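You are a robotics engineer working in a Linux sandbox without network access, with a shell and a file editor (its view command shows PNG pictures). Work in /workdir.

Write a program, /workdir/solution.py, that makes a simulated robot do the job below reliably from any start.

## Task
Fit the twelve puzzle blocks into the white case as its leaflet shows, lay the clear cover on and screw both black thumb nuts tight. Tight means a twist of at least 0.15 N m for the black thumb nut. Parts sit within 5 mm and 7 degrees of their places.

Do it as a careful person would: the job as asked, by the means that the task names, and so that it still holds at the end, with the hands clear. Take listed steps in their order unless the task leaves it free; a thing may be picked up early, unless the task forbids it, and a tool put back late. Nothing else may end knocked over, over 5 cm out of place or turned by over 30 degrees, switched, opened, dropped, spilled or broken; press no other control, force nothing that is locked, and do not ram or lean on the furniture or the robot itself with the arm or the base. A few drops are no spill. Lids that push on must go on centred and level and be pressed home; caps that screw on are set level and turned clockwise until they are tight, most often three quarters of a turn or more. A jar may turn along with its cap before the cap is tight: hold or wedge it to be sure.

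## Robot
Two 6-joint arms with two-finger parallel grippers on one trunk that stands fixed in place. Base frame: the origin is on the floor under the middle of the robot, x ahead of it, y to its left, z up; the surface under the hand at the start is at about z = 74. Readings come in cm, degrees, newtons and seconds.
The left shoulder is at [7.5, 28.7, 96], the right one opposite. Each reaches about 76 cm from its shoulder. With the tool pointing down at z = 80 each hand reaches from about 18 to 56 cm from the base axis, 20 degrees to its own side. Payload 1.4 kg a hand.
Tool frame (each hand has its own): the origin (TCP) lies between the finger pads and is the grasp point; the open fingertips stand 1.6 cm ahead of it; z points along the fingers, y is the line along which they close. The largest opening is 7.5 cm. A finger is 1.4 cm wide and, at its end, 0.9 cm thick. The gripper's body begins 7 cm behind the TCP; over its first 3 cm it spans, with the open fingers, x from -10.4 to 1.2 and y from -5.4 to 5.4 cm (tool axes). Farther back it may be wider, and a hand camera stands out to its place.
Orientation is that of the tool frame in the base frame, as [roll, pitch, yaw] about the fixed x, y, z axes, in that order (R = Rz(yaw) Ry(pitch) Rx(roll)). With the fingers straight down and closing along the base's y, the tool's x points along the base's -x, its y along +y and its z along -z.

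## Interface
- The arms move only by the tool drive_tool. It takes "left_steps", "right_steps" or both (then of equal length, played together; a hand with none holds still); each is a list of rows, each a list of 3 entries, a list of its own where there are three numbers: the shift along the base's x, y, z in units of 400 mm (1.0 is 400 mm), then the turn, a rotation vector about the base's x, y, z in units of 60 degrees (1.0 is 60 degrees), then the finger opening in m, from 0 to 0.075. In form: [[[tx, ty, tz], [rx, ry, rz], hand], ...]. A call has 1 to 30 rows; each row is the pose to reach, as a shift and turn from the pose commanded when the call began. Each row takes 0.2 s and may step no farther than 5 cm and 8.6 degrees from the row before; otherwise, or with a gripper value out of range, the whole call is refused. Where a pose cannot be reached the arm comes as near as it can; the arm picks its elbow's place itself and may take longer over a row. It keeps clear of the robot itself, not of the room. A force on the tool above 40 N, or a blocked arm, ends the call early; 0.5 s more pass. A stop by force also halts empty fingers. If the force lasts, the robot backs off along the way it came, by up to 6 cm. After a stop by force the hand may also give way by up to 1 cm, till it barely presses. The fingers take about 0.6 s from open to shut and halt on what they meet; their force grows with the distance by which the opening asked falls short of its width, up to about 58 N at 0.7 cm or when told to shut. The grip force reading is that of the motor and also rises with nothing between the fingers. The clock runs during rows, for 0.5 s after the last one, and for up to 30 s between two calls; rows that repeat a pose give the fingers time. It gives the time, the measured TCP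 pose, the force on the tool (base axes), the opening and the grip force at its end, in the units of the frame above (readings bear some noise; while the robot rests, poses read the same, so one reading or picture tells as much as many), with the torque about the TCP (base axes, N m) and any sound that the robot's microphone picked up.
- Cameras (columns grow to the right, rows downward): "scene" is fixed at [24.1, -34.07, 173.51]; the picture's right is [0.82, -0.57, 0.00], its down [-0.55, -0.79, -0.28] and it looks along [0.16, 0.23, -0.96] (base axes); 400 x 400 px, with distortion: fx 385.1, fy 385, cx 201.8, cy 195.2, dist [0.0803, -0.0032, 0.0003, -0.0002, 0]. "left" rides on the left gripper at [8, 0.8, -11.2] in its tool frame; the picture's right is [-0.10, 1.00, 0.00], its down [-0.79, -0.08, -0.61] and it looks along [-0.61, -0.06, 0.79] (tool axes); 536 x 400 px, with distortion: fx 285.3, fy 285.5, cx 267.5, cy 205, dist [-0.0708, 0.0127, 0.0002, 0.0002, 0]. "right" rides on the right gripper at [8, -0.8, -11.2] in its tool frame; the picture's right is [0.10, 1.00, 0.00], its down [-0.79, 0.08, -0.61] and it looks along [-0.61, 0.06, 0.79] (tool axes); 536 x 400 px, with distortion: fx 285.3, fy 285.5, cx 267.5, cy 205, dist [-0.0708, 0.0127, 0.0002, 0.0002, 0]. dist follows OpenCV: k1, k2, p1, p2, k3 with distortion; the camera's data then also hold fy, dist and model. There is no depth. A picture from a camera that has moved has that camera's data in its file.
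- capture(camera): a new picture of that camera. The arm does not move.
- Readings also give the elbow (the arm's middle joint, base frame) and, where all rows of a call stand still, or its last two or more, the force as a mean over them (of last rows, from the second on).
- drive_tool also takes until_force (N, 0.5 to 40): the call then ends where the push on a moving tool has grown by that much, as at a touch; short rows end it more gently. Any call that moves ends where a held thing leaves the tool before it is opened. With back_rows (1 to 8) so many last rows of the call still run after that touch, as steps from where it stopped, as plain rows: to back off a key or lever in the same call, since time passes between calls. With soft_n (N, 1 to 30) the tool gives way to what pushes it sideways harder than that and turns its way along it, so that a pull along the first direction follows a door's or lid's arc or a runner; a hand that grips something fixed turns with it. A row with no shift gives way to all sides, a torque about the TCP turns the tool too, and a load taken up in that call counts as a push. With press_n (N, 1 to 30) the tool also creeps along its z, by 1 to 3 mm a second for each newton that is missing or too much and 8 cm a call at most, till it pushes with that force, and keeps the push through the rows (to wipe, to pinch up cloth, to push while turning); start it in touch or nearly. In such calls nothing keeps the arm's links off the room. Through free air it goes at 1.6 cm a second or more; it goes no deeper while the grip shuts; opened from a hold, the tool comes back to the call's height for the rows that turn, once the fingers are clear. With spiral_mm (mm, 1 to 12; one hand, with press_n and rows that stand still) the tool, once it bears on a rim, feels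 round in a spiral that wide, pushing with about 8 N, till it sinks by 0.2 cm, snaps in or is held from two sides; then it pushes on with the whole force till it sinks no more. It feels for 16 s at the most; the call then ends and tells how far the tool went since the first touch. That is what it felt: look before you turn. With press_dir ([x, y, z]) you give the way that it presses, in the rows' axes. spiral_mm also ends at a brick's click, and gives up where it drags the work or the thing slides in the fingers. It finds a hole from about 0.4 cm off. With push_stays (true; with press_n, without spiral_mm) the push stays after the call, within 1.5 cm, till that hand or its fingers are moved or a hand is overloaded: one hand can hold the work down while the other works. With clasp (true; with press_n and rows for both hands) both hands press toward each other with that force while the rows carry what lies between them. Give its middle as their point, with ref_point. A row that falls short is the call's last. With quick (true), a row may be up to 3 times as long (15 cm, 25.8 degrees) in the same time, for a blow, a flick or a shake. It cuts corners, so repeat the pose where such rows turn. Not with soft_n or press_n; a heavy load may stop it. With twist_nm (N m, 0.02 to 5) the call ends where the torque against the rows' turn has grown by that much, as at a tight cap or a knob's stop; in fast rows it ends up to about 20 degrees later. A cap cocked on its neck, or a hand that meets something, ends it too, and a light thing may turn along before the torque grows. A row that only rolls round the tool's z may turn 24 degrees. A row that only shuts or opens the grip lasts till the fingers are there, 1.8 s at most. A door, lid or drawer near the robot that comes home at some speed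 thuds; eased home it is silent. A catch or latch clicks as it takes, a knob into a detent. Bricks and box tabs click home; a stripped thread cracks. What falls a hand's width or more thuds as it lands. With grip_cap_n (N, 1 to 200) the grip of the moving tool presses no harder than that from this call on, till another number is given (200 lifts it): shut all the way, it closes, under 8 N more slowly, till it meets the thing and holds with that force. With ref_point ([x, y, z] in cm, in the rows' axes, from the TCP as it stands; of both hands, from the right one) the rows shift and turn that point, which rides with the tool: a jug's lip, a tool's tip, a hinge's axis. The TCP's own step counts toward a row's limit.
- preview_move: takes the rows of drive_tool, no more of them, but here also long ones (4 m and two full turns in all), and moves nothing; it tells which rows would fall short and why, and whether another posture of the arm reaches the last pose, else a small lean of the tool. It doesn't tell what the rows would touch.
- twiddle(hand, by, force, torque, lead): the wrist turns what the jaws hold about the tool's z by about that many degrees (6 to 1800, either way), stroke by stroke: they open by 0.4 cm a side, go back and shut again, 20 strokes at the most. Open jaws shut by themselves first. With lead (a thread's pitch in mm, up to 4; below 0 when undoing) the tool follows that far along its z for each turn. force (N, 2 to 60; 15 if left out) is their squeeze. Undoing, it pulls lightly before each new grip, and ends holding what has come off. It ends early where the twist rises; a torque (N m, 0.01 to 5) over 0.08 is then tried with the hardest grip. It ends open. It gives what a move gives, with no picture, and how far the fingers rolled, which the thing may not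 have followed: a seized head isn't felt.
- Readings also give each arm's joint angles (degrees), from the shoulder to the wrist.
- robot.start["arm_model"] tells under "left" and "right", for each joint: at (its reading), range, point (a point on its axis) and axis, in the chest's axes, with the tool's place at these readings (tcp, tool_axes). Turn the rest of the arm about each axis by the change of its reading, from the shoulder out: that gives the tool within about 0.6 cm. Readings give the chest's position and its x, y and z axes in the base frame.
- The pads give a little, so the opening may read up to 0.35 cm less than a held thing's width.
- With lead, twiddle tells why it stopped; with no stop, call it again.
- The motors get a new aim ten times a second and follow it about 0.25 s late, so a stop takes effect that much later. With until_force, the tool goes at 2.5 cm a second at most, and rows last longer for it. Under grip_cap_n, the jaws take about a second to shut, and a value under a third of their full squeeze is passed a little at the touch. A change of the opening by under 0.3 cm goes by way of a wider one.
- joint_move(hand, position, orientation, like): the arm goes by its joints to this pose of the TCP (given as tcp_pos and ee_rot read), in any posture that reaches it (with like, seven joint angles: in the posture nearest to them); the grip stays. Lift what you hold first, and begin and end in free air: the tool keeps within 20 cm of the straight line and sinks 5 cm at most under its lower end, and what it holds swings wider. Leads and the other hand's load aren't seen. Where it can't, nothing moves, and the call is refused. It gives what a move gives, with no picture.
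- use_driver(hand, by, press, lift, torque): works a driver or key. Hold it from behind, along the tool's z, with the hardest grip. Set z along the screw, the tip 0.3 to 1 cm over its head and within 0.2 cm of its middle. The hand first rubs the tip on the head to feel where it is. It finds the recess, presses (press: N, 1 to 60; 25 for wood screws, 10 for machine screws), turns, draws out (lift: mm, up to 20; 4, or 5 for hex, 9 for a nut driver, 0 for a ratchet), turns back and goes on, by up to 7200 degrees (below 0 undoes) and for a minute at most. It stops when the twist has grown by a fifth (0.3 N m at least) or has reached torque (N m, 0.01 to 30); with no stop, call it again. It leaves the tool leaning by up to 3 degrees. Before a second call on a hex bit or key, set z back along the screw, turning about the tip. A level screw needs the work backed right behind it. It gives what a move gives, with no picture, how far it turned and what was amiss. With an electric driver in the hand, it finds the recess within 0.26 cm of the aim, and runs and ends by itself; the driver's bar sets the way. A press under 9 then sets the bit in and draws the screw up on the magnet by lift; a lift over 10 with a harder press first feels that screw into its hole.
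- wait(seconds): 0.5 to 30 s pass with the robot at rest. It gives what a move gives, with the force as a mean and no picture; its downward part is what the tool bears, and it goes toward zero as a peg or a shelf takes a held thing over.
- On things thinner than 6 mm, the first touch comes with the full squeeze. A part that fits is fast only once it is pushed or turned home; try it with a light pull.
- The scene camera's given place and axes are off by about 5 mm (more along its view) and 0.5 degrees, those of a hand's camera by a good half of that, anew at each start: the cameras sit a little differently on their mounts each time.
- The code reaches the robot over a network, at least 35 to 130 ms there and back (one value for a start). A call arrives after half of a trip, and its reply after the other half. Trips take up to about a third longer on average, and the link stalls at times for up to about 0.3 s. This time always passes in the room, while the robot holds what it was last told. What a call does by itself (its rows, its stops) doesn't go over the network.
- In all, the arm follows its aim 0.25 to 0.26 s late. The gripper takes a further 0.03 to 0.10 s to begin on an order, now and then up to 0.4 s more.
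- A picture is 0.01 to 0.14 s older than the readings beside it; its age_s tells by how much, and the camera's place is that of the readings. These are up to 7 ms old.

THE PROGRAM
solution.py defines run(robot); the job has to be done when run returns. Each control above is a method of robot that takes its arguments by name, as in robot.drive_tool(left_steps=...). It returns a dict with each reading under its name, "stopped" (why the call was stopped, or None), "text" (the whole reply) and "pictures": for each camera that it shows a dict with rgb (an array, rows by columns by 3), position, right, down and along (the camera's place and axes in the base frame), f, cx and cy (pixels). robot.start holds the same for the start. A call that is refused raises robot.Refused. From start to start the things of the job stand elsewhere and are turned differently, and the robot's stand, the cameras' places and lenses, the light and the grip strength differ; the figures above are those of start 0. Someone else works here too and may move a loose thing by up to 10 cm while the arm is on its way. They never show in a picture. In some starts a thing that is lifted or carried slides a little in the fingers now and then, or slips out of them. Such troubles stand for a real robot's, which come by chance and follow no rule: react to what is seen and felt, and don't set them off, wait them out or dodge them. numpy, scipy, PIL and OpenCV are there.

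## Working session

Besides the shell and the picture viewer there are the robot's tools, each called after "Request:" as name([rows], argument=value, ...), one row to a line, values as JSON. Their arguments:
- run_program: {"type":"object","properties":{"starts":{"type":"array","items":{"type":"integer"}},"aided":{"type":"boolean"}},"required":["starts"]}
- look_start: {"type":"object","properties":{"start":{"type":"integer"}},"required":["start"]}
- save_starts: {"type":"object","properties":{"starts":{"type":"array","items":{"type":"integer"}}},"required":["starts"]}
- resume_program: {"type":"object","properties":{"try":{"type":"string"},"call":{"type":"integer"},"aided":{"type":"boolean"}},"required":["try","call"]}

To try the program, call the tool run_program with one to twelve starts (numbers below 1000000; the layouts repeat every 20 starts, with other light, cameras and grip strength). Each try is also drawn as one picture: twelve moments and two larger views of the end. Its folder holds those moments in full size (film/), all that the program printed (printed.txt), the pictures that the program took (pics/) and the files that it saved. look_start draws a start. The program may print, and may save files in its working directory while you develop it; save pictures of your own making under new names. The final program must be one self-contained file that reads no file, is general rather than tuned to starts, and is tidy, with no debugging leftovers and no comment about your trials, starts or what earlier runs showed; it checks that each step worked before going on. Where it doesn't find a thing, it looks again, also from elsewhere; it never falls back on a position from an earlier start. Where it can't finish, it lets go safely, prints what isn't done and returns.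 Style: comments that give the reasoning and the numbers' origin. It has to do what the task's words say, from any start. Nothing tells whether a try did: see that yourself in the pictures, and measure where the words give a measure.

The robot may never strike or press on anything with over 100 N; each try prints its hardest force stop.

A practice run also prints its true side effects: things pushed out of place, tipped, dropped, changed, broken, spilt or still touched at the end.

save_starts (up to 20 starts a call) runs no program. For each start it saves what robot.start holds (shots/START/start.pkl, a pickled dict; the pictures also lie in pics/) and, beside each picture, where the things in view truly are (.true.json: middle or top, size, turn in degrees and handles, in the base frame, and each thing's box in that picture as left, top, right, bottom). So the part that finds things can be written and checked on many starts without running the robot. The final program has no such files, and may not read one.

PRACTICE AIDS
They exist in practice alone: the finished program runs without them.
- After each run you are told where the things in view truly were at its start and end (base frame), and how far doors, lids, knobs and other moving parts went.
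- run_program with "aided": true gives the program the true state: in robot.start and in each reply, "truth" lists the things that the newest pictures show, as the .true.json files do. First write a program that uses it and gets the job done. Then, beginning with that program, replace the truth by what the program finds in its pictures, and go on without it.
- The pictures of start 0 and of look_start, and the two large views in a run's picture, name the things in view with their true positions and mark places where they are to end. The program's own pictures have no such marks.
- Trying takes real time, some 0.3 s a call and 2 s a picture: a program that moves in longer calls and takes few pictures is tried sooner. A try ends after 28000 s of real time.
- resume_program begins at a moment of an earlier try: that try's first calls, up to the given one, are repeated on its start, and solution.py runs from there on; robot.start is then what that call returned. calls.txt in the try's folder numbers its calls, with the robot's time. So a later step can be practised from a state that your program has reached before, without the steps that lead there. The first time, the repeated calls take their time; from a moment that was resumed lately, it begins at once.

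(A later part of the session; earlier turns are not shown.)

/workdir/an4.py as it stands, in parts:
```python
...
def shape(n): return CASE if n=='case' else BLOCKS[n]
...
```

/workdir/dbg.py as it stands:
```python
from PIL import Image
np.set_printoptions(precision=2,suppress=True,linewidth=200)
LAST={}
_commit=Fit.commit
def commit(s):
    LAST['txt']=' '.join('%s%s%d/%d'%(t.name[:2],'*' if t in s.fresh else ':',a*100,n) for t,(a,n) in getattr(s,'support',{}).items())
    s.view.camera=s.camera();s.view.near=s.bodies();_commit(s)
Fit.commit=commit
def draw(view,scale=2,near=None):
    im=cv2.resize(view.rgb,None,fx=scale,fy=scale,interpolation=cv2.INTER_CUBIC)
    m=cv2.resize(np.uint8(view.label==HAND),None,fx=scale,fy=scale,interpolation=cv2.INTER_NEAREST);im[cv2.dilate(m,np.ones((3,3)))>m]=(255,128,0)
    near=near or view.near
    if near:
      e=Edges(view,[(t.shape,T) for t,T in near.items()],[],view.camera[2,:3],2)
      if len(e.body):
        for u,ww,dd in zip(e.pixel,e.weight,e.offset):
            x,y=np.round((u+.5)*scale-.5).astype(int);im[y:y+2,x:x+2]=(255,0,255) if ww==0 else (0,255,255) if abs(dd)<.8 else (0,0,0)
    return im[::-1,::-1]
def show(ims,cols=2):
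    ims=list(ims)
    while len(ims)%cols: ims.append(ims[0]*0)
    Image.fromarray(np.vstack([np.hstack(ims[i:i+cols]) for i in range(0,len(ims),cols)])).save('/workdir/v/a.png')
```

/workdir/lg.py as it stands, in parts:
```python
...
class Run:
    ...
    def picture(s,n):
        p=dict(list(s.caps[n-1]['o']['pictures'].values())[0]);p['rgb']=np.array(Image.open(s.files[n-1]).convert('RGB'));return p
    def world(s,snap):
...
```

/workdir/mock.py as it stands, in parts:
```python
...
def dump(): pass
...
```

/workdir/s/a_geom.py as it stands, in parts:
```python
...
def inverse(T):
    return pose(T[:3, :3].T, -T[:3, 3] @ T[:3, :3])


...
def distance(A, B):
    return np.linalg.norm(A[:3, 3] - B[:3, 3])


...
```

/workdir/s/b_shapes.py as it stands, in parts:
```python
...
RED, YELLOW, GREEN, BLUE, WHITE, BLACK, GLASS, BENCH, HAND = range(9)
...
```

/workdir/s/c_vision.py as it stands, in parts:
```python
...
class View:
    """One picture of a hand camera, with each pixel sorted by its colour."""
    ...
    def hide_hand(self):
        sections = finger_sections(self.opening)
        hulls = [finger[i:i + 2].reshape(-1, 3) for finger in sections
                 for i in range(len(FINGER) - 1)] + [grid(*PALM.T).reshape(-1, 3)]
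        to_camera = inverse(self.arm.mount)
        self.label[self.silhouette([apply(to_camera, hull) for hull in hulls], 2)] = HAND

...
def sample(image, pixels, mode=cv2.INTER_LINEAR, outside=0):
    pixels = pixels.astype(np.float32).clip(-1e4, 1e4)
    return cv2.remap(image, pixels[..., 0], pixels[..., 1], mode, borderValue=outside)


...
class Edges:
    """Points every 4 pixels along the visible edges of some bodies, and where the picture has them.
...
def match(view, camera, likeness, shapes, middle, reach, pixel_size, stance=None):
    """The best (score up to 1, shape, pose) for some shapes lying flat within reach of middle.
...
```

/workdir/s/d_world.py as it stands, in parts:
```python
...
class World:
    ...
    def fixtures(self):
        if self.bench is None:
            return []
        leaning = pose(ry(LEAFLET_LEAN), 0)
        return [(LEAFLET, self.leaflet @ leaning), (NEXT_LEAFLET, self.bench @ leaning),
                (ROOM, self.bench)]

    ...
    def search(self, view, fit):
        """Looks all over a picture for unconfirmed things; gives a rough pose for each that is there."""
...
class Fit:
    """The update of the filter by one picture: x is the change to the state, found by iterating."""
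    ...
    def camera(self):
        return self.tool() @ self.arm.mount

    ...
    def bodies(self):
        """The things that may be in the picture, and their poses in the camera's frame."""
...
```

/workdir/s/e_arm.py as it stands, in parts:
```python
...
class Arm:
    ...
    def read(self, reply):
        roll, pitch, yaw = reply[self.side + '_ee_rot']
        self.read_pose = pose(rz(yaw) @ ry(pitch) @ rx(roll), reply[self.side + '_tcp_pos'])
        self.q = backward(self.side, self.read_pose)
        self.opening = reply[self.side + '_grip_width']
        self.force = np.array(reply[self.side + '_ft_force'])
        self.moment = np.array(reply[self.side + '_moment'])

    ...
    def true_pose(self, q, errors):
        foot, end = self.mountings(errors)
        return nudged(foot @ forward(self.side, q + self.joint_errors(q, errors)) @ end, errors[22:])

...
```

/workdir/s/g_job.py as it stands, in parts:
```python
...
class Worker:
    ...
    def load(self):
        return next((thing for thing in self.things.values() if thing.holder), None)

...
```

View /workdir/v/a.png

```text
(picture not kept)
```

```bash
cd /workdir; cat s/c_vision.py
```

```text
# -------------------------------------------------------------------------------------- vision

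class View:
    """One picture of a hand camera, with each pixel sorted by its colour."""

    def __init__(self, picture, arm):
        self.arm, self.opening = arm, arm.opening
        self.rgb = picture['rgb']
        self.size = np.array(self.rgb.shape[1::-1])
        self.focal = np.array([picture['f'], picture['fy']])
        self.centre = np.array([picture['cx'], picture['cy']])
        self.lens = np.array(picture['dist'], float)
        self.q = backward(arm.side, read_camera(picture) @ inverse(arm.told_mount))
        # The limits of saturation are those of a pixel that is half paint and half bench; the bench
        # itself stays under 0.4 and yellowish, whatever the colour cast.
        hue, saturation, value = cv2.split(cv2.cvtColor(self.smooth() / 255, cv2.COLOR_RGB2HSV))
        hue = (hue + 30) % 360 - 30
        self.label = np.where(value < 0.3, BLACK, BENCH).astype(np.uint8)
        for colour, (low, high, least) in enumerate([(-15, 20, 0.52), (30, 62, 0.52),
                                                     (76, 130, 0.44), (195, 240, 0.33)]):
            self.label[(hue > low) & (hue < high) & (saturation > least)
                       & (saturation * value > 0.09)] = colour
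        self.tints = TINTS.copy()
        for colour in range(4):
            core = cv2.erode(np.uint8(self.label == colour), np.ones((5, 5))) > 0
            if core.sum() > 100:
                self.tints[colour] = np.median(self.rgb[core], 0)

    def smooth(self):
        return cv2.GaussianBlur(self.rgb.astype(np.float32), (0, 0), 0.7)

    def project(self, points):
        """Pixels of points in the camera's frame, with OpenCV's model of distortion."""
        x = points[..., :2] / np.maximum(points[..., 2:], 1e-3)
        squares = np.minimum(x * x, 2.5)        # the polynomial folds back far outside the picture
        r = squares.sum(-1, keepdims=True)
        k = self.lens
        return (x * (1 + k[0] * r + k[1] * r * r) + 2 * x[..., :1] * x[..., 1:] * k[2:4]
                + (r + 2 * squares) * k[[3, 2]]) * self.focal + self.centre

    def rays(self, pixels):
        rays = np.c_[(pixels - self.centre) / self.focal, np.ones(len(pixels))]
        for _ in range(4):
            rays[:, :2] += (pixels - self.project(rays)) / self.focal
        return rays

    def gradients(self, points, normals):
        """How many pixels along the normals the points move for each cm in the camera's frame."""
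        pixels = self.project(points)
        return np.stack([((self.project(points + step) - pixels) * normals).sum(1) / 1e-3
                         for step in np.eye(3) * 1e-3], 1)

    def labels_at(self, pixels):
        return sample(self.label, pixels, cv2.INTER_NEAREST, HAND)

    def silhouette(self, hulls, grow=0):
        """Mask of convex sets of points in the camera's frame."""
        mask = np.zeros(self.label.shape, np.uint8)
        for hull in hulls:
            if hull[:, 2].min() > 1:
                fill_hull(mask, self.project(hull).clip(-2000, 2000))
        return cv2.dilate(mask, np.ones((2 * grow + 1, 2 * grow + 1))) > 0

    def cover(self, likeness, shape, T):
        """The sum of a likeness over the silhouette of a shape at a pose in the camera's frame."""
        return likeness[self.silhouette([apply(T, hull) for hull in shape.hulls])].sum()

    def hide_hand(self):
        sections = finger_sections(self.opening)
        hulls = [finger[i:i + 2].reshape(-1, 3) for finger in sections
                 for i in range(len(FINGER) - 1)] + [grid(*PALM.T).reshape(-1, 3)]
        to_camera = inverse(self.arm.mount)
        self.label[self.silhouette([apply(to_camera, hull) for hull in hulls], 2)] = HAND

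    def blueness(self):
        rgb = self.smooth() + 1
        return np.log(rgb[..., 2] / rgb[..., 0])

    def likeness(self, colour):
        """Image of how well each pixel suits a colour: 1 yes, -1 no, 0 hidden by the hand."""
        suits = self.label == colour
        if colour > BLUE:
            value, bluer = self.smooth().max(2), self.blueness() - self.arm.bench_blueness
            bench = value[(self.label == BENCH) & (np.abs(bluer) < 0.05)]
            value /= np.percentile(bench, 70) if len(bench) > 2000 else 170
            # White is some 15 % bluer than the beige bench; the floor is too, but far darker.
            # Gloss lifts black to at most half the brightness of the bench. Deep shade and the
            # floor are that dark too, but wider than the 70 pixels that a nut spans at most.
            around = cv2.morphologyEx(np.where(self.label == HAND, 2, value), cv2.MORPH_CLOSE,
                                      np.ones((71, 71)))
            suits = (self.label > BLUE) & ((bluer > 0.08) & (value > 0.75) if colour == WHITE
                                           else (value < 0.55) & (value < 0.6 * around))
        return np.where(self.label == HAND, 0, np.where(suits, 1, -1)).astype(np.float32)


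def read_camera(picture):
    u, _, vt = np.linalg.svd(np.c_[picture['right'], picture['down'], picture['along']])
    return pose(u @ vt, picture['position'])


def sample(image, pixels, mode=cv2.INTER_LINEAR, outside=0):
    pixels = pixels.astype(np.float32).clip(-1e4, 1e4)
    return cv2.remap(image, pixels[..., 0], pixels[..., 1], mode, borderValue=outside)


def fill_hull(mask, points):
    hull = cv2.convexHull(np.round(points * 8).astype(np.int32))
    cv2.fillConvexPoly(mask, hull, 1, shift=3)


def cast(bodies, rays):
    """Depth and number of the body that each ray hits. A body is a shape and its camera pose."""
    depth, which = np.full(len(rays), np.inf), np.full(len(rays), -1)
    for i, (shape, T) in enumerate(bodies):
        origin, ways = -T[:3, 3] @ T[:3, :3], rays @ T[:3, :3] + 1e-12
        a, b = (shape.low - origin) / ways, (shape.high - origin) / ways
        near = np.nonzero(np.minimum(a, b).max(1) <= np.maximum(a, b).min(1))[0]
        ways = ways[near]
        for low, high in shape.boxes:
            a, b = (low - origin) / ways, (high - origin) / ways
            enter, leave = np.minimum(a, b), np.maximum(a, b)
            if shape.is_round:
                squared = (ways[:, :2] ** 2).sum(1)
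                middle = -ways[:, :2] @ origin[:2] / squared
                chord = middle ** 2 - (origin[:2] @ origin[:2] - high[0] ** 2) / squared
                half = np.sign(chord) * np.sqrt(np.abs(chord))
                enter[:, 0], leave[:, 0] = middle - half, middle + half
            enter = enter.max(1)
            hit = (enter <= leave.min(1)) & (enter > 0) & (enter < depth[near])
            depth[near[hit]], which[near[hit]] = enter[hit], i
    return depth, which


class Edges:
    """Points every 4 pixels along the visible edges of some bodies, and where the picture has them.

    Each point has its body's number, its place in the camera's frame, a normal in the picture that
    points into its face, the offset along it at which an edge was found, and a weight (0: none).
    """

    def __init__(self, view, bodies, screens, up, reach):
        self.view = view
        self.lay_out(bodies, screens, up)
        self.offset = self.weight = self.telling = None
        if len(self.body):
            self.measure(reach)

    def lay_out(self, bodies, screens, up):
        view = self.view
        body = np.concatenate([np.full(len(s.edges), i) for i, (s, _) in enumerate(bodies)])
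        colour = np.concatenate([s.edge_colours for s, _ in bodies])
        curved = np.array([s.is_round for s, _ in bodies])[body]
        edges = np.vstack([s.edges @ T[:3, :3].T + np.outer([1, 1, 0, 0, 0, 0], T[:3, 3])
                           for s, T in bodies])
        # An edge with one face in view is an outline. With two it is a crease, which shows only
        # where one of them faces up into the light and the other does not. Overhangs are too dark.
        upward = edges[:, 2:4] @ up
        faces = (np.einsum('nfi,ni->nf', edges[:, 2:4], edges[:, 0]) < 0) & (upward > -0.5)
        crease = faces.all(1)
        second = np.where(crease, upward[:, 1] > upward[:, 0], faces[:, 1])
        inward = np.where(second[:, None], edges[:, 5], edges[:, 4])
        usable = faces.any(1) & (edges[:, :2, 2].max(1) > 4)
        usable &= ~crease | (np.abs(upward[:, 0] - upward[:, 1]) > 0.5) & (colour != GLASS)
        start, span = edges[:, 0], edges[:, 1] - edges[:, 0]
        middle = start + span / 2
        length = 10 * np.linalg.norm(view.project(middle + span / 10) - view.project(middle), axis=1)
        length = np.clip(length, 1e-3, 400)
        end = np.where(curved, 0, 2.5)          # corners are blurred, so they are left out
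        count = np.where(usable, np.ceil((length - 2 * end - 1) / 4), 0).clip(0).astype(int)
        e = np.repeat(np.arange(len(edges)), count)
        k = np.arange(len(e)) - np.repeat(np.cumsum(count) - count, count)
        share = (end[e] + (k + 0.5) / count[e] * (length - 2 * end)[e]) / length[e]
        place = start[e] + span[e] * share[:, None]
        pixel = view.project(place)
        inside = (place[:, 2] > 4) & (pixel > 4).all(1) & (pixel < view.size - 5).all(1)
        e, place, pixel = e[inside], place[inside], pixel[inside]
        self.body = body[e]
        if not len(e):
            return
        normal = unit(view.project(place + 0.01 * unit(span[e])) - pixel)[:, ::-1] * [-1, 1]
        breadth = 100 * ((view.project(place + 0.01 * inward[e]) - pixel) * normal).sum(1)
        normal *= np.sign(breadth + 1e-12)[:, None]
        beside = pixel[:, None] + np.array([0, 2.5, -2.5])[:, None] * normal[:, None]
        rays = view.rays(beside.reshape(-1, 2))
        rays[::3] = place / place[:, 2:]
        depth, which = (a.reshape(-1, 3) for a in cast(bodies + screens, rays))
        own = which == self.body[:, None]
        clear = depth > place[:, 2:] - 0.03
        keep = clear[:, 0] & (clear | own).all(1) & (own[:, 2] | ~crease[e])
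        keep &= (view.labels_at(beside) != HAND).all(1)
        # The edge of a narrow face blurs into the next. A toppled block may show no better ones.
        toppled = np.array([T[:3, 2] @ up < 0.5 for _, T in bodies])[self.body]
        keep &= (np.abs(breadth) > 4) | (colour[e] == GLASS) | toppled
        behind = np.array([s.colour for s, _ in bodies + screens] + [BENCH])[which[:, 2]]
        # The clear plate shows only against the bench, and a colour against itself only as a lit
        # face against a shaded one.
        keep &= (colour[e] != GLASS) | (which[:, 1:] < 0).all(1)
        keep &= (colour[e] != behind) | (np.where(second, upward[:, 1], upward[:, 0])[e] > 0.7)
        self.body, self.place, self.pixel, self.normal, self.colour, self.behind = (
            a[keep] for a in (self.body, place, pixel, normal, colour[e], behind))

    def measure(self, reach):
        view, colour, behind = self.view, self.colour, self.behind
        steps = np.arange(-reach - 3, reach + 3.01, 0.5)
        line = self.pixel[:, None] + steps[None, :, None] * self.normal[:, None]
        across = self.normal[:, None, ::-1] * [-1, 1]
        rgb = view.rgb.astype(np.float32)
        profile = sum(sample(rgb, line + k * across) for k in (-1.2, 0, 1.2)) / 3
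        # Each edge is sought in a mix of the channels that rises toward its face. For paint that
        # is the part of its colour which the background lacks, so shadows make no edge.
        tint, other = view.tints[colour], unit(view.tints[behind])
        mix = tint - (tint * other).sum(1, keepdims=True) * other
        mix[colour == WHITE] = np.where((behind == BLUE)[colour == WHITE, None], [1, 0, 0], UP)
        mix[colour == BLACK] = -1
        mix[colour == GLASS] = [-1, 0.9, 0]
        alike = (colour == behind) & (colour != WHITE)
        mix[alike] = tint[alike]
        rise = 2 * gaussian_filter1d(np.einsum('nsc,nc->ns', profile, unit(mix)), 1.2, order=1)
        k = np.arange(5, len(steps) - 5)
        labels, value = view.labels_at(line), profile.max(2)
        inner, outer = labels[:, k + 5], labels[:, k - 5]
        colour, behind, alike = colour[:, None], behind[:, None], alike[:, None]
        fits = np.select(
            [colour <= BLUE, colour == WHITE, colour == GLASS],
            [(inner == colour) & ((outer == colour) == alike),
             (inner == BENCH) & ((outer > BLUE) | (behind <= BLUE)),
             (inner == BENCH) & (outer == BENCH)],
            (inner > BLUE) & np.where(alike, value[:, k + 5] < 120,
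                                      value[:, k + 5] < 0.7 * value[:, k - 5]))
        peak = (rise[:, k] >= rise[:, k - 1]) & (rise[:, k] > rise[:, k + 1]) & (rise[:, k] > 2.5)
        score = np.where(peak & fits & (inner != HAND) & (outer != HAND),
                         np.sqrt(np.abs(rise[:, k])) * np.exp(-0.5 * (steps[k] / reach) ** 2), 0)
        rows, best = np.arange(len(score)), k[score.argmax(1)]
        self.offset = steps[best] + 0.5 * vertex(*(rise[rows, best + i] for i in (-1, 0, 1)))
        self.weight = (score.max(1) > 0) * np.clip(rise[rows, best] / 8, 0, 1)
        # A point that is not found speaks against its body, unless it cannot be expected to show:
        # a crease, the clear plate, or black on black.
        middle = len(steps) // 2
        self.telling = ~alike[:, 0] & ((self.weight > 0) | (self.colour != GLASS) & (
            (self.colour != BLACK) | (value[:, middle - 8:middle + 8].max(1) > 90)))


def vertex(before, at, after):
    """Where the parabola through three samples peaks, in steps from the middle one."""
    return 0.5 * np.clip((before - after) / np.minimum(before - 2 * at + after, -1e-6), -1, 1)


def fit_mount(views, told):
    """The camera's true pose on the gripper, from the outline of the empty fingers.

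    It is told some 3 mm off, which would go straight into every grasp.
    """
    chain = np.array([[-3.88, 0, -3.06], [-1.52, 0, 0.54], [-0.49, 0, TIP], [0.57, 0, TIP],
                      [0.57, 0.27, TIP], [0.57, 0.75, -1.12], [0.6, 1.97, -4.06]])
    outline = np.vstack([np.hstack([a + (b - a) * (np.arange(n)[:, None] + 0.5) / n,
                                    np.tile(b - a, (n, 1))])
                         for a, b, n in zip(chain, chain[1:], (10, 3, 2, 1, 10, 10))])

    def outline_in(view, mount):
        points = np.vstack([(outline[:, :3] + [0, view.opening / 2, 0]) * [1, s, 1] for s in (1, -1)])
        ways = np.vstack([outline[:, 3:] * [s, 1, s] for s in (1, -1)])
        points, ways = apply(inverse(mount), points), ways @ mount[:3, :3]
        pixels = view.project(points)
        return points, pixels, unit(view.project(points + 0.01 * ways) - pixels)[:, ::-1] * [-1, 1]

    shifts = grid(*[np.arange(-1.05, 1.06, 0.15)] * 3).reshape(-1, 3)
    score = -0.02 * len(views) * (shifts ** 2).sum(1)
    for view in views:
        points, _, normals = outline_in(view, told)
        pixels = view.project(points - (shifts @ told[:3, :3])[:, None])
        dark = np.float32(view.label == BLACK)
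        score += (sample(dark, pixels + 2.5 * normals) - sample(dark, pixels - 2.5 * normals)).mean(1)
    # Unknowns: the mount's twist, and how far blur makes dark things look thinner (pixels).
    x = np.r_[shifts[score.argmax()], np.zeros(4)]
    prior = np.diag(np.array([0.3, 0.3, 0.3, 0.005, 0.005, 0.005, 0.3]) ** -2.0)
    for reach in 6, 4, 3, 2, 2:
        mount, H, b = nudged(told, x[:6]), prior.copy(), -prior @ x
        for view in views:
            points, pixels, normals = outline_in(view, mount)
            steps = np.arange(-reach - 3, reach + 3.01, 0.5)
            value = sample(np.float32(view.rgb.max(2)),
                           pixels[:, None] + steps[None, :, None] * normals[:, None])
            fall = -2 * gaussian_filter1d(value, 1.0, order=1)
            rows, best = np.arange(len(fall)), 6 + fall[:, 6:-6].argmax(1)
            offset = steps[best] + 0.5 * vertex(*(fall[rows, best + i] for i in (-1, 0, 1))) - x[6]
            weight = ((fall[rows, best] > 12) & (value[rows, best + 5] < 80)) \
                / (1 + (offset / (0.3 * reach)) ** 2)
            g = view.gradients(points, normals) @ mount[:3, :3].T
            J = np.c_[-g, -np.cross(points @ mount[:3, :3].T, g), np.ones(len(g))]
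            H, b = H + J.T @ (weight[:, None] * J), b + J.T @ (weight * offset)
        x = x + np.linalg.solve(H, b)
    return nudged(told, x[:6])


def find_bench(views, case):
    """The frames of the leaflet and of the bench, from the white paper and the yellow tape."""
    slope = ry(LEAFLET_LEAN)[:, 2]

    def contrast(mask_of, inside, outside):
        total = 0
        for view in views:
            to_camera = inverse(view.arm.true_pose(view.q, view.arm.errors) @ view.arm.mount)
            mask = np.float32(np.where(view.label == HAND, np.nan, mask_of(view)))
            a, b = (sample(mask, view.project(apply(to_camera, np.hstack(points))), outside=np.nan)
                    for points in (inside, outside))
            total = total + np.nansum(a - b, 1)
        return total

    def white(view):
        return view.blueness() > view.arm.bench_blueness + 0.07

    xs, ys = case[0, 3] + np.arange(16, 33, 0.2), case[1, 3] + np.arange(-14, 14, 0.2)
    foot = grid(xs, case[1, 3] + np.arange(-14, 15), [TABLE])[:, :, 0]
    x = xs[contrast(white, [foot + (0.5 + d) * slope for d in (0.4, 1, 2)],
                    [foot - [d, 0, 0] for d in (0.4, 1, 2)]).argmax()]
    middle = grid([x], ys, [TABLE])[0] + np.arange(1, 16, 0.5)[:, None] * slope
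    y = ys[contrast(white, [middle + [0, d, 0] for d in (20, 20.6, -20, -20.6)],
                    [middle + [0, d, 0] for d in (22, 21.4, -22, -21.4)]).argmax()]
    ys = y + np.arange(-8, 8, 0.2)
    tape = grid(x + np.arange(-32, 8, 0.5), ys + TAPE_Y, [TABLE])[:, :, 0].swapaxes(0, 1)
    middle = ys[contrast(lambda view: view.label == YELLOW, [tape + [0, d, 0] for d in (0.3, -0.3)],
                         [tape + [0, d, 0] for d in (1.3, -1.3)]).argmax()]
    return level(x, y, TABLE), level(x, middle, TABLE)


def match(view, camera, likeness, shapes, middle, reach, pixel_size, stance=None):
    """The best (score up to 1, shape, pose) for some shapes lying flat within reach of middle.

    Given a stance, they are tried in that instead, and through half a turn only.

    The picture is laid onto the plane of the shapes' tops and compared with their silhouettes:
    the inside has to have the colour, and a band of 3 pixels round it should not.
    """
    eye, plane = camera[:3, 3], middle[2] + min(shapes[0].high[2], BLOCK_HEIGHT)
    half = int((max(shape.radius for shape in shapes) + 2.5) / pixel_size)
    slack = int(reach / pixel_size)
    axis = np.arange(-half - slack, half + slack + 1) * pixel_size
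    points = grid(middle[0] + axis, middle[1] + axis, [plane])[:, :, 0]
    patch = sample(likeness, view.project(apply(inverse(camera), points)))
    band = cv2.getStructuringElement(cv2.MORPH_ELLIPSE, (7, 7))

    def place(shape, yaw):
        T = level(*middle, yaw) if stance is None else level(*middle, yaw) @ stance
        mask = np.zeros((2 * half + 1,) * 2, np.uint8)
        for hull in shape.hulls:
            rays = apply(T, hull) - eye
            spots = eye + rays * (plane - eye[2]) / rays[:, 2:] - middle
            fill_hull(mask, spots[:, 1::-1] / pixel_size + half)
        template = np.float32(1.5 * mask - 0.5 * cv2.dilate(mask, band))
        scores = cv2.matchTemplate(patch, template / np.abs(template).sum(), cv2.TM_CCORR)
        _, score, _, (j, i) = cv2.minMaxLoc(scores)
        return score, shape, shifted(T, [(i - slack) * pixel_size, (j - slack) * pixel_size, 0])

    def turned(shape):
        if shape.is_round:
            return place(shape, 0)
        step = 6 if shape is CASE else 18
        yaw = max(range(0, shape.period if stance is None else 180, step),
                  key=lambda yaw: place(shape, yaw)[0])
        return max((place(shape, yaw + step * k / 4) for k in range(-2, 3)), key=lambda hit: hit[0])

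    return max(map(turned, shapes), key=lambda hit: hit[0])


def climb(score, best, steps, tries):
    """The vector near a first one that has the best score: a random search in shrinking steps."""
    random, top = np.random.default_rng(0), score(best)
    for scale in np.geomspace(1.5, 0.05, tries):
        guess = best + scale * random.normal(0, steps)
        found = score(guess)
        if found > top:
            top, best = found, guess
    return best


def blobs(view, camera, mask, height, whole_only):
    """Middles (on the plane at that height) and areas in cm^2 of the patches in a mask."""
    count, numbers, stats, middles = cv2.connectedComponentsWithStats(np.uint8(mask))
    rim = cv2.dilate(np.uint8(view.label == HAND), np.ones((3, 3)), borderValue=1) > 0
    cut = set(numbers[rim].tolist()) if whole_only else ()
    for number, area, pixel in zip(range(count), stats[:, cv2.CC_STAT_AREA], middles):
        if number and area > 40 and number not in cut:
            ray = camera[:3, :3] @ view.rays(pixel[None])[0]
            # Flatter than 22 degrees, the sides of a thing hide too much of its outline.
            if unit(ray)[2] < -0.37:
                depth = (height - camera[2, 3]) / ray[2]
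                yield camera[:3, 3] + depth * ray, area * (depth / view.focal[0]) ** 2 / -ray[2]
```

```bash
cd /workdir; export OMP_NUM_THREADS=1; cat > t37.py <<'E'
import re,glob,collections
tot=collections.Counter()
for d in sorted(glob.glob('runs/02[3-9]_*')):
    try: L=open(d+'/notes.txt').read().split('\n')
    except: continue
    cur=None
    for l in L:
        m=re.match(r' *[\d.]+ #(\d+) p(\d+) (.*)',l)
        if not m: continue
        t=m[3]
        if t.startswith(('MOVE','RIGHT')): cur=t.split()[1][:2];seen=[];head=t
        elif t.startswith('look') and cur:
            x=[x for x in t.split()[4:] if re.match(cur+r'[:*]',x)]
            seen.append(x[0] if x else '-')
        elif t.startswith('down') and cur:
            tot['picks']+=1
            if '-' in seen or min(int(s.split('/')[1]) for s in seen)<20: print(d[5:],m[2],head[:50],seen)
            cur=None
        elif t.startswith('TROUBLE'): cur=None
print(tot)
E
python3 t37.py
```

```text
023_start1 66 RIGHT L 153 right ['-', '-', '-', '-']
023_start1 84 RIGHT L 178 right ['-', '-', '-']
023_start2 37 RIGHT I 96 left ['I:88/25', 'I:70/17', 'I:72/18']
023_start2 50 RIGHT I 95 left ['I:85/21', 'I:66/18']
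023_start6 25 RIGHT I 91 left ['I:100/25', 'I:100/19', 'I:100/19']
023_start6 52 RIGHT I 89 left ['-', 'I:100/39', 'I:100/35']
023_start7 39 RIGHT Z 177 left ['-', '-']
023_start7 54 RIGHT Z 177 left ['-', '-']
023_start7 63 RIGHT Z 92 left ['Z:100/14', 'Z:100/19', 'Z:100/17']
023_start7 70 RIGHT Z 90 left ['Z:100/15', 'Z:100/18', 'Z:100/16']
023_start7 141 RIGHT I 88 right ['I:100/40', 'I:100/46', 'I:100/12']
025_start2 71 RIGHT I 93 ('left', 0) ['I:100/38', 'I:100/12', 'I:100/42', 'I:100/43']
025_start2 88 RIGHT I 100 ('right', 32) ['I:82/29', 'I:76/17', 'I:84/26']
025_start2 97 RIGHT I 96 ('left', 0) ['I:97/38', 'I:100/12', 'I:95/42']
025_start56 45 RIGHT I 95 ('left', 32) ['I:91/34', 'I:87/16', 'I:93/16', 'I:100/39']
025_start56 70 RIGHT Y 91 ('right', 12) ['Y:100/28', 'Y:94/17', 'Y:100/17']
025_start56 78 RIGHT Y 90 ('right', 0) ['-', 'Y:100/11']
025_start56 87 RIGHT Y 88 ('right', 0) ['-', 'Y:100/32', 'Y:100/11']
025_start6 58 RIGHT I 89 ('left', -12) ['I:100/32', '-']
025_start6 108 RIGHT U 168 ('left', -24) ['-', 'U:95/21', 'U:95/21', 'U:95/21']
025_start6 116 RIGHT U 90 ('left', 0) ['U:100/19', 'U:100/10']
025_start6 154 RIGHT I 88 ('left', -12) ['-', '-', '-']
025_start6 164 RIGHT I 89 ('left', 0) ['I:100/10', 'I:100/12', 'I:100/42', 'I:100/12']
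025_start6 172 RIGHT I 94 ('left', 0) ['I:100/32', 'I:100/12']
025_start6 180 RIGHT I 89 ('left', 0) ['I:100/10', 'I:90/11']
027_start48 199 MOVE second nut left w 2.5 yaw 195 tilt -12 None ['se:100/13', 'se:96/30', 'se:100/26']
027_start64 220 MOVE second nut left w 2.5 yaw 330 tilt -24 None ['se:93/15', 'se:100/29', 'se:100/29', 'se:100/27']
027_start76 203 MOVE second nut left w 2.5 yaw 60 tilt 52 [54.45 2 ['se:93/29', 'se:88/17']
027_start78 194 MOVE second nut left w 2.5 yaw 195 tilt -12 None ['se:93/15', 'se:100/26', 'se:100/25']
027_start79 158 MOVE second nut left w 2.5 yaw 315 tilt -12 [42.11 ['se:100/13', 'se:100/26', 'se:100/30']
027_start79 165 MOVE second nut right w 2.5 yaw 45 tilt 0 None ['se:100/18', 'se:97/38', 'se:100/38', 'se:100/38']
029_start53 64 MOVE second nut left w 2.5 yaw 105 tilt 0 None ['se:100/19', 'se:100/38']
029_start69 16 MOVE cover left w 1.4 yaw 0 tilt 12 None ['-', '-']
029_start69 59 MOVE first nut left w 2.5 yaw 0 tilt 0 None ['fi:100/19', 'fi:100/38', 'fi:100/38']
029_start78 55 MOVE second nut left w 2.5 yaw 195 tilt -12 None ['se:84/13', 'se:100/28', 'se:100/29', 'se:100/30']
Counter({'picks': 293})
```

```bash
cd /workdir; export OMP_NUM_THREADS=1; cat > t38.py <<'E'
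from lg import *
rows=[]
for name in sys.argv[2:]:
    r=Run(name);done=set()
    for e in r.looks:
        n=e['n']
        if n<15 or n in done: continue
        done.add(n)
        w=r.world(e['after']);a=w.arms[e['side']=='right'];a.opening=e['opening']
        cam=a.true_pose(e['q'],a.errors)@a.mount
        if min(distance(cam,t.pose) for t in [w.cover]+w.nuts if t.local is not None)>26: continue
        v=View(r.picture(n),a);v.hide_hand();f=Fit(w,v);near=f.bodies();camera=f.camera()
        if not near: continue
        ed=Edges(v,[(t.shape,T) for t,T in near.items()],[(s,inverse(camera)@T) for s,T in w.fixtures()[:2]],camera[2,:3],2)
        if not len(ed.body): continue
        good=(ed.weight>0)&(np.abs(ed.offset)<1.5)
        steps=np.arange(-4,4,0.5);val=sample(v.rgb.astype(np.float32),ed.pixel[:,None]+steps[None,:,None]*ed.normal[:,None]).max(2)
        for i,t in enumerate(near):
            if t.shape.colour!=BLACK: continue
            own=(ed.body==i)&(ed.colour==BLACK)&(ed.behind!=BLACK)
            if own.sum(): rows.append((name,n,t.name,t.sure,bool(t.holder),t.in_case,good[own],ed.weight[own]>0,val[own].max(1),val[own][:,-3:].mean(1)))
pickle.dump(rows,open(sys.argv[1],'wb'))
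E
(python3 t38.py /tmp/a.pkl 027_45 027_48 027_53 027_57 027_64 027_69 029_69 029_75 &
python3 t38.py /tmp/b.pkl 027_72 027_74 027_75 027_76 027_78 027_79 029_53 029_78; wait)
python3 - <<'E'
import pickle,numpy as np
rows=pickle.load(open('/tmp/a.pkl','rb'))+pickle.load(open('/tmp/b.pkl','rb'))
for kind in 'cover','nut':
  for thr in 90,75,60,0:
    s=[]
    for name,n,t,sure,held,inc,good,found,mx,inner in rows:
        if kind in t and sure:
            tell=found|(mx>thr)
            if tell.sum()>=10: s.append((good[tell].mean(),name,n,int(tell.sum()),held,inc))
    s.sort();print(kind,thr,len(s),[(round(x[0],2),)+x[1:] for x in s[:9]], np.percentile([x[0] for x in s],[1,5,10,50]).round(2))
for name,n,t,sure,held,inc,good,found,mx,inner in rows:
    if name=='029_69' and t=='cover' and n<22: print(n,len(good),good.sum(),np.percentile(mx,[10,50,90]),np.percentile(inner,[10,50,90]))
x=np.concatenate([r[9][r[6]] for r in rows if r[3]]);print(np.percentile(x,[5,50,90,95,99]))
E
```

```text
cover 90 1157 [(np.float64(0.3), '029_69', 18, 27, False, False), (np.float64(0.38), '027_72', 193, 13, False, True), (np.float64(0.38), '027_78', 202, 26, False, True), (np.float64(0.39), '027_78', 70, 18, False, False), (np.float64(0.39), '027_78', 201, 28, False, True), (np.float64(0.4), '027_57', 209, 10, False, True), (np.float64(0.42), '027_72', 196, 12, False, True), (np.float64(0.42), '029_69', 20, 24, False, False), (np.float64(0.43), '027_74', 192, 14, False, True)] [0.46 0.73 0.85 1.  ]
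cover 75 1162 [(np.float64(0.0), '029_69', 15, 11, False, False), (np.float64(0.2), '029_69', 19, 15, False, False), (np.float64(0.29), '029_69', 18, 28, False, False), (np.float64(0.38), '027_72', 193, 13, False, True), (np.float64(0.38), '027_78', 202, 26, False, True), (np.float64(0.39), '027_78', 70, 18, False, False), (np.float64(0.39), '027_78', 201, 28, False, True), (np.float64(0.4), '027_57', 209, 10, False, True), (np.float64(0.41), '027_64', 229, 27, False, True)] [0.43 0.73 0.85 1.  ]
cover 60 1164 [(np.float64(0.0), '029_69', 15, 21, False, False), (np.float64(0.0), '029_69', 16, 18, False, False), (np.float64(0.2), '029_69', 19, 15, False, False), (np.float64(0.29), '029_69', 18, 28, False, False), (np.float64(0.38), '027_72', 193, 13, False, True), (np.float64(0.38), '027_78', 202, 26, False, True), (np.float64(0.39), '027_78', 70, 18, False, False), (np.float64(0.39), '027_78', 201, 28, False, True), (np.float64(0.4), '027_57', 209, 10, False, True)] [0.42 0.72 0.84 1.  ]
cover 0 1164 [(np.float64(0.0), '029_69', 15, 24, False, False), (np.float64(0.0), '029_69', 16, 27, False, False), (np.float64(0.16), '029_69', 19, 19, False, False), (np.float64(0.24), '029_69', 18, 34, False, False), (np.float64(0.34), '029_69', 20, 29, False, False), (np.float64(0.38), '027_72', 193, 13, False, True), (np.float64(0.38), '027_78', 202, 26, False, True), (np.float64(0.39), '027_78', 70, 18, False, False), (np.float64(0.39), '027_78', 201, 28, False, True)] [0.41 0.72 0.84 1.  ]
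nut 90 1689 [(np.float64(0.57), '027_48', 93, 14, False, False), (np.float64(0.6), '027_79', 91, 10, False, False), (np.float64(0.62), '027_48', 54, 13, False, False), (np.float64(0.62), '027_48', 101, 13, False, False), (np.float64(0.62), '027_48', 105, 13, False, False), (np.float64(0.62), '027_57', 158, 13, False, False), (np.float64(0.62), '027_57', 159, 13, False, False), (np.float64(0.62), '027_64', 92, 13, False, False), (np.float64(0.62), '027_72', 146, 13, False, False)] [0.64 0.76 0.84 1.  ]
nut 75 1690 [(np.float64(0.57), '027_48', 93, 14, False, False), (np.float64(0.57), '027_48', 101, 14, False, False), (np.float64(0.6), '027_79', 91, 10, False, False), (np.float64(0.62), '027_48', 54, 13, False, False), (np.float64(0.62), '027_48', 105, 13, False, False), (np.float64(0.62), '027_57', 158, 13, False, False), (np.float64(0.62), '027_57', 159, 13, False, False), (np.float64(0.62), '027_64', 91, 13, False, False), (np.float64(0.62), '027_64', 92, 13, False, False)] [0.64 0.75 0.83 1.  ]
nut 60 1694 [(np.float64(0.39), '027_45', 63, 18, False, False), (np.float64(0.48), '027_48', 163, 33, False, False), (np.float64(0.5), '027_64', 20, 10, False, False), (np.float64(0.54), '027_75', 209, 24, False, False), (np.float64(0.56), '027_75', 206, 18, False, False), (np.float64(0.56), '027_75', 212, 18, False, False), (np.float64(0.57), '027_45', 64, 21, False, False), (np.float64(0.57), '027_48', 93, 14, False, False), (np.float64(0.57), '027_48', 101, 14, False, False)] [0.62 0.71 0.8  1.  ]
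nut 0 1704 [(np.float64(0.07), '027_76', 204, 15, True, False), (np.float64(0.07), '027_76', 205, 15, True, False), (np.float64(0.1), '027_64', 194, 10, False, False), (np.float64(0.18), '027_64', 198, 11, False, False), (np.float64(0.3), '027_75', 107, 20, False, False), (np.float64(0.37), '027_45', 63, 19, False, False), (np.float64(0.38), '027_48', 65, 21, False, False), (np.float64(0.4), '027_48', 163, 40, False, False), (np.float64(0.4), '027_53', 42, 10, False, False)] [0.46 0.63 0.73 1.  ]
15 24 0 [59.63310547 73.921875   94.54277344] [58.24592972 72.41145706 85.26253433]
16 27 0 [47.93085937 72.7890625  93.2421875 ] [46.60598831 71.16894531 79.17962189]
17 39 16 [60.965625 83.125    98.725   ] [21.45403709 67.625      82.65      ]
18 34 8 [ 36.03398438  98.2109375  111.44980469] [ 21.43219337  88.80403519 105.303125  ]
19 19 3 [44.59199219 76.         85.38222656] [33.53111954 70.4993515  84.55136719]
20 29 10 [ 34.0953125  107.97167969 114.2078125 ] [ 21.01966095  63.02278519 106.9416687 ]
21 39 33 [ 68.26171875  86.         107.35390625] [33.18958435 47.71061325 54.35078125]
[16.50143185 34.68945312 56.58867111 64.74954605 80.06254318]
```

```bash
cd /workdir; python3 - <<'E'
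import pickle,numpy as np
rows=pickle.load(open('/tmp/a.pkl','rb'))+pickle.load(open('/tmp/b.pkl','rb'))
for cat in (False,False),(True,False),(False,True):
    s=sorted((round(float(good.mean()),2),name,n,len(good)) for name,n,t,sure,held,inc,good,found,mx,inner in rows if t=='cover' and sure and (held,inc)==cat and len(good)>=10)
    print(cat,len(s),sum(x[0]<=.6 for x in s),sum(x[0]<=.75 for x in s),s[:22])
E
```

```text
(False, False) 522 12 25 [(0.0, '029_69', 15, 24), (0.0, '029_69', 16, 27), (0.16, '029_69', 19, 19), (0.24, '029_69', 18, 34), (0.34, '029_69', 20, 29), (0.39, '027_78', 70, 18), (0.41, '029_69', 17, 39), (0.44, '027_53', 80, 18), (0.5, '027_53', 191, 10), (0.57, '027_53', 196, 14), (0.58, '027_45', 154, 24), (0.58, '027_76', 55, 33), (0.62, '027_53', 45, 21), (0.62, '027_53', 46, 21), (0.65, '027_76', 53, 40), (0.67, '027_64', 153, 21), (0.68, '027_53', 77, 53), (0.73, '027_53', 35, 52), (0.73, '027_64', 170, 11), (0.73, '027_76', 52, 41), (0.73, '027_76', 65, 33), (0.73, '027_76', 161, 51)]
(True, False) 98 2 2 [(0.42, '027_75', 238, 19), (0.56, '027_72', 148, 43), (0.82, '027_45', 158, 11), (0.84, '027_72', 147, 43), (0.85, '027_79', 154, 13), (0.85, '029_78', 21, 40), (0.91, '027_45', 157, 11), (0.91, '027_72', 149, 43), (0.92, '027_79', 151, 13), (0.92, '027_79', 153, 13), (0.97, '027_78', 157, 38), (0.98, '027_72', 145, 43), (0.98, '027_72', 146, 43), (1.0, '027_45', 159, 11), (1.0, '027_45', 160, 11), (1.0, '027_45', 161, 11), (1.0, '027_45', 162, 11), (1.0, '027_48', 162, 16), (1.0, '027_48', 163, 16), (1.0, '027_48', 164, 16), (1.0, '027_48', 165, 16), (1.0, '027_48', 166, 16)]
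(False, True) 544 33 48 [(0.38, '027_72', 193, 13), (0.38, '027_78', 202, 26), (0.39, '027_78', 201, 28), (0.4, '027_57', 209, 10), (0.41, '027_64', 229, 27), (0.42, '027_72', 196, 12), (0.43, '027_74', 192, 14), (0.43, '027_75', 294, 21), (0.43, '027_75', 296, 28), (0.44, '027_74', 194, 18), (0.45, '027_48', 213, 20), (0.45, '027_48', 217, 22), (0.45, '027_48', 218, 22), (0.45, '027_48', 221, 22), (0.45, '027_72', 194, 11), (0.46, '027_72', 198, 13), (0.46, '027_72', 200, 13), (0.46, '027_72', 202, 13), (0.46, '027_72', 203, 13), (0.46, '027_72', 206, 13), (0.46, '027_75', 297, 26), (0.47, '027_48', 214, 19)]
```

```bash
cd /workdir; python3 - <<'E'
import re,glob,numpy as np
z=[]
for d in sorted(glob.glob('runs/0[12]*')):
    try: L=open(d+'/notes.txt').read().split('\n')
    except: continue
    for i,l in enumerate(L):
        m=re.search(r'p(\d+) down \[(.*)\]',l)
        if m and d>='runs/018':
            v=[float(x) for x in m[2].split()];z.append((v[2],np.hypot(v[0],v[1]).round(1).item(),d[5:],m[1],L[i+1][14:60]))
z.sort();print(len(z),z[:3]);[print(x) for x in z[-22:]]
E
```

```text
854 [(-6.37, 2.6, '018_start23', '24', ' gripped 1.39'), (-5.54, 1.2, '025_start56', '78', '8 gripped 1.67'), (-3.75, 1.7, '027_start74', '183', '83 gripped 2.45')]
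(4.59, 1.4, '023_start6', '45', '5 dragged [17.2  -4.95  9.52] [1.1 0.1 3.9]')
(4.61, 1.7, '023_start2', '44', '4 dragged [-0.69 -4.94  9.11] [-2.8 -1.   3.9]')
(4.62, 1.1, '023_start7', '63', '3 dragged [ 0.68 -4.31  9.85] [ 1.1 -0.2  5. ]')
(4.67, 1.9, '019_start35', '19', ' dragged [ 7.47 -0.46  4.15] [ 2.6  0.2 -1.2]')
(4.84, 1.3, '023_start7', '134', '34 dragged [ 11.68 -11.74   9.76] [-0.9 -3.1  ')
(4.89, 0.6, '023_start7', '122', '22 dragged [  9.9  -10.34   9.62] [ 0.  -2.   ')
(4.97, 0.3, '023_start7', '141', '41 dragged [12.77 -9.63  9.4 ] [-0.6 -1.   7.1')
(5.01, 2.3, '018_start25', '26', ' gripped 3.00')
(5.02, 0.8, '023_start7', '99', '9 dragged [14.93 -6.08  9.97] [ 0.3 -1.2  5.4]')
(5.13, 3.4, '027_start75', '19', ' dragged [9.98 0.75 5.44] [ 0.1 -0.7  1.5]')
(5.24, 1.6, '023_start7', '128', '28 dragged [ 12.62 -10.84   9.35] [ 0.2 -2.3 1')
(5.49, 1.0, '023_start6', '38', ' dragged [16.12 -5.76 10.35] [1.9 0.7 3.9]')
(5.76, 3.4, '027_start75', '28', ' dragged [11.35  3.7   5.87] [0.9 0.2 2.3]')
(6.16, 3.5, '019_start15', '19', ' dragged [10.8   0.84  6.42] [ 1.5 -0.6  1.7]')
(6.45, 3.0, '022_start59', '19', ' dragged [10.2  -1.29  7.26] [ 1.  -0.2  1.9]')
(7.43, 3.5, '019_start31', '19', ' dragged [10.62 -0.19  7.29] [ 0.8 -1.   2. ]')
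(7.92, 3.4, '027_start45', '114', '14 dragged [13.31  0.82  7.99] [1.8 0.6 2.5]')
(7.97, 3.3, '022_start51', '19', ' dragged [11.53 -0.34  7.42] [ 1.  -0.3  1.7]')
(8.24, 5.1, '022_start45', '165', '65 dragged [14.59  0.98  8.32] [2.  0.2 1.5]')
(8.46, 3.5, '019_start25', '18', ' dragged [12.57  0.5   7.85] [1.  1.2 2.1]')
(8.78, 0.7, '021_start2', '41', '1 dragged [20.09 12.32  8.99] [0.8 2.5 4.3]')
(12.75, 2.0, '029_start69', '16', ' gripped 0.01')
```

```bash
cd /workdir; python3 - <<'E'
import re,glob,numpy as np
z=[]
for d in sorted(glob.glob('runs/0[12]*')):
    try: L=open(d+'/notes.txt').read().split('\n')
    except: continue
    for i,l in enumerate(L):
        m=re.search(r'p(\d+) down \[(.*)\]',l)
        if m and d>='runs/018' and 'gripped' in L[i+1]:
            v=[float(x) for x in m[2].split()];z.append((v[2],np.hypot(v[0],v[1]).round(1).item(),d[5:],m[1],L[i+1][14:60]))
z.sort();print(len(z));[print(x) for x in z[-8:]]
E
```

```text
819
(3.04, 1.9, '021_start6', '47', '7 gripped 3.01')
(3.62, 2.9, '027_start57', '72', '2 gripped 1.38')
(3.85, 2.7, '021_start7', '45', '5 gripped 2.96')
(3.89, 2.8, '018_start24', '71', '1 gripped 1.35')
(3.89, 3.2, '026_start6', '17', ' gripped 2.99')
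(4.45, 0.9, '021_start6', '97', '7 gripped 1.40')
(5.01, 2.3, '018_start25', '26', ' gripped 3.00')
(12.75, 2.0, '029_start69', '16', ' gripped 0.01')
```

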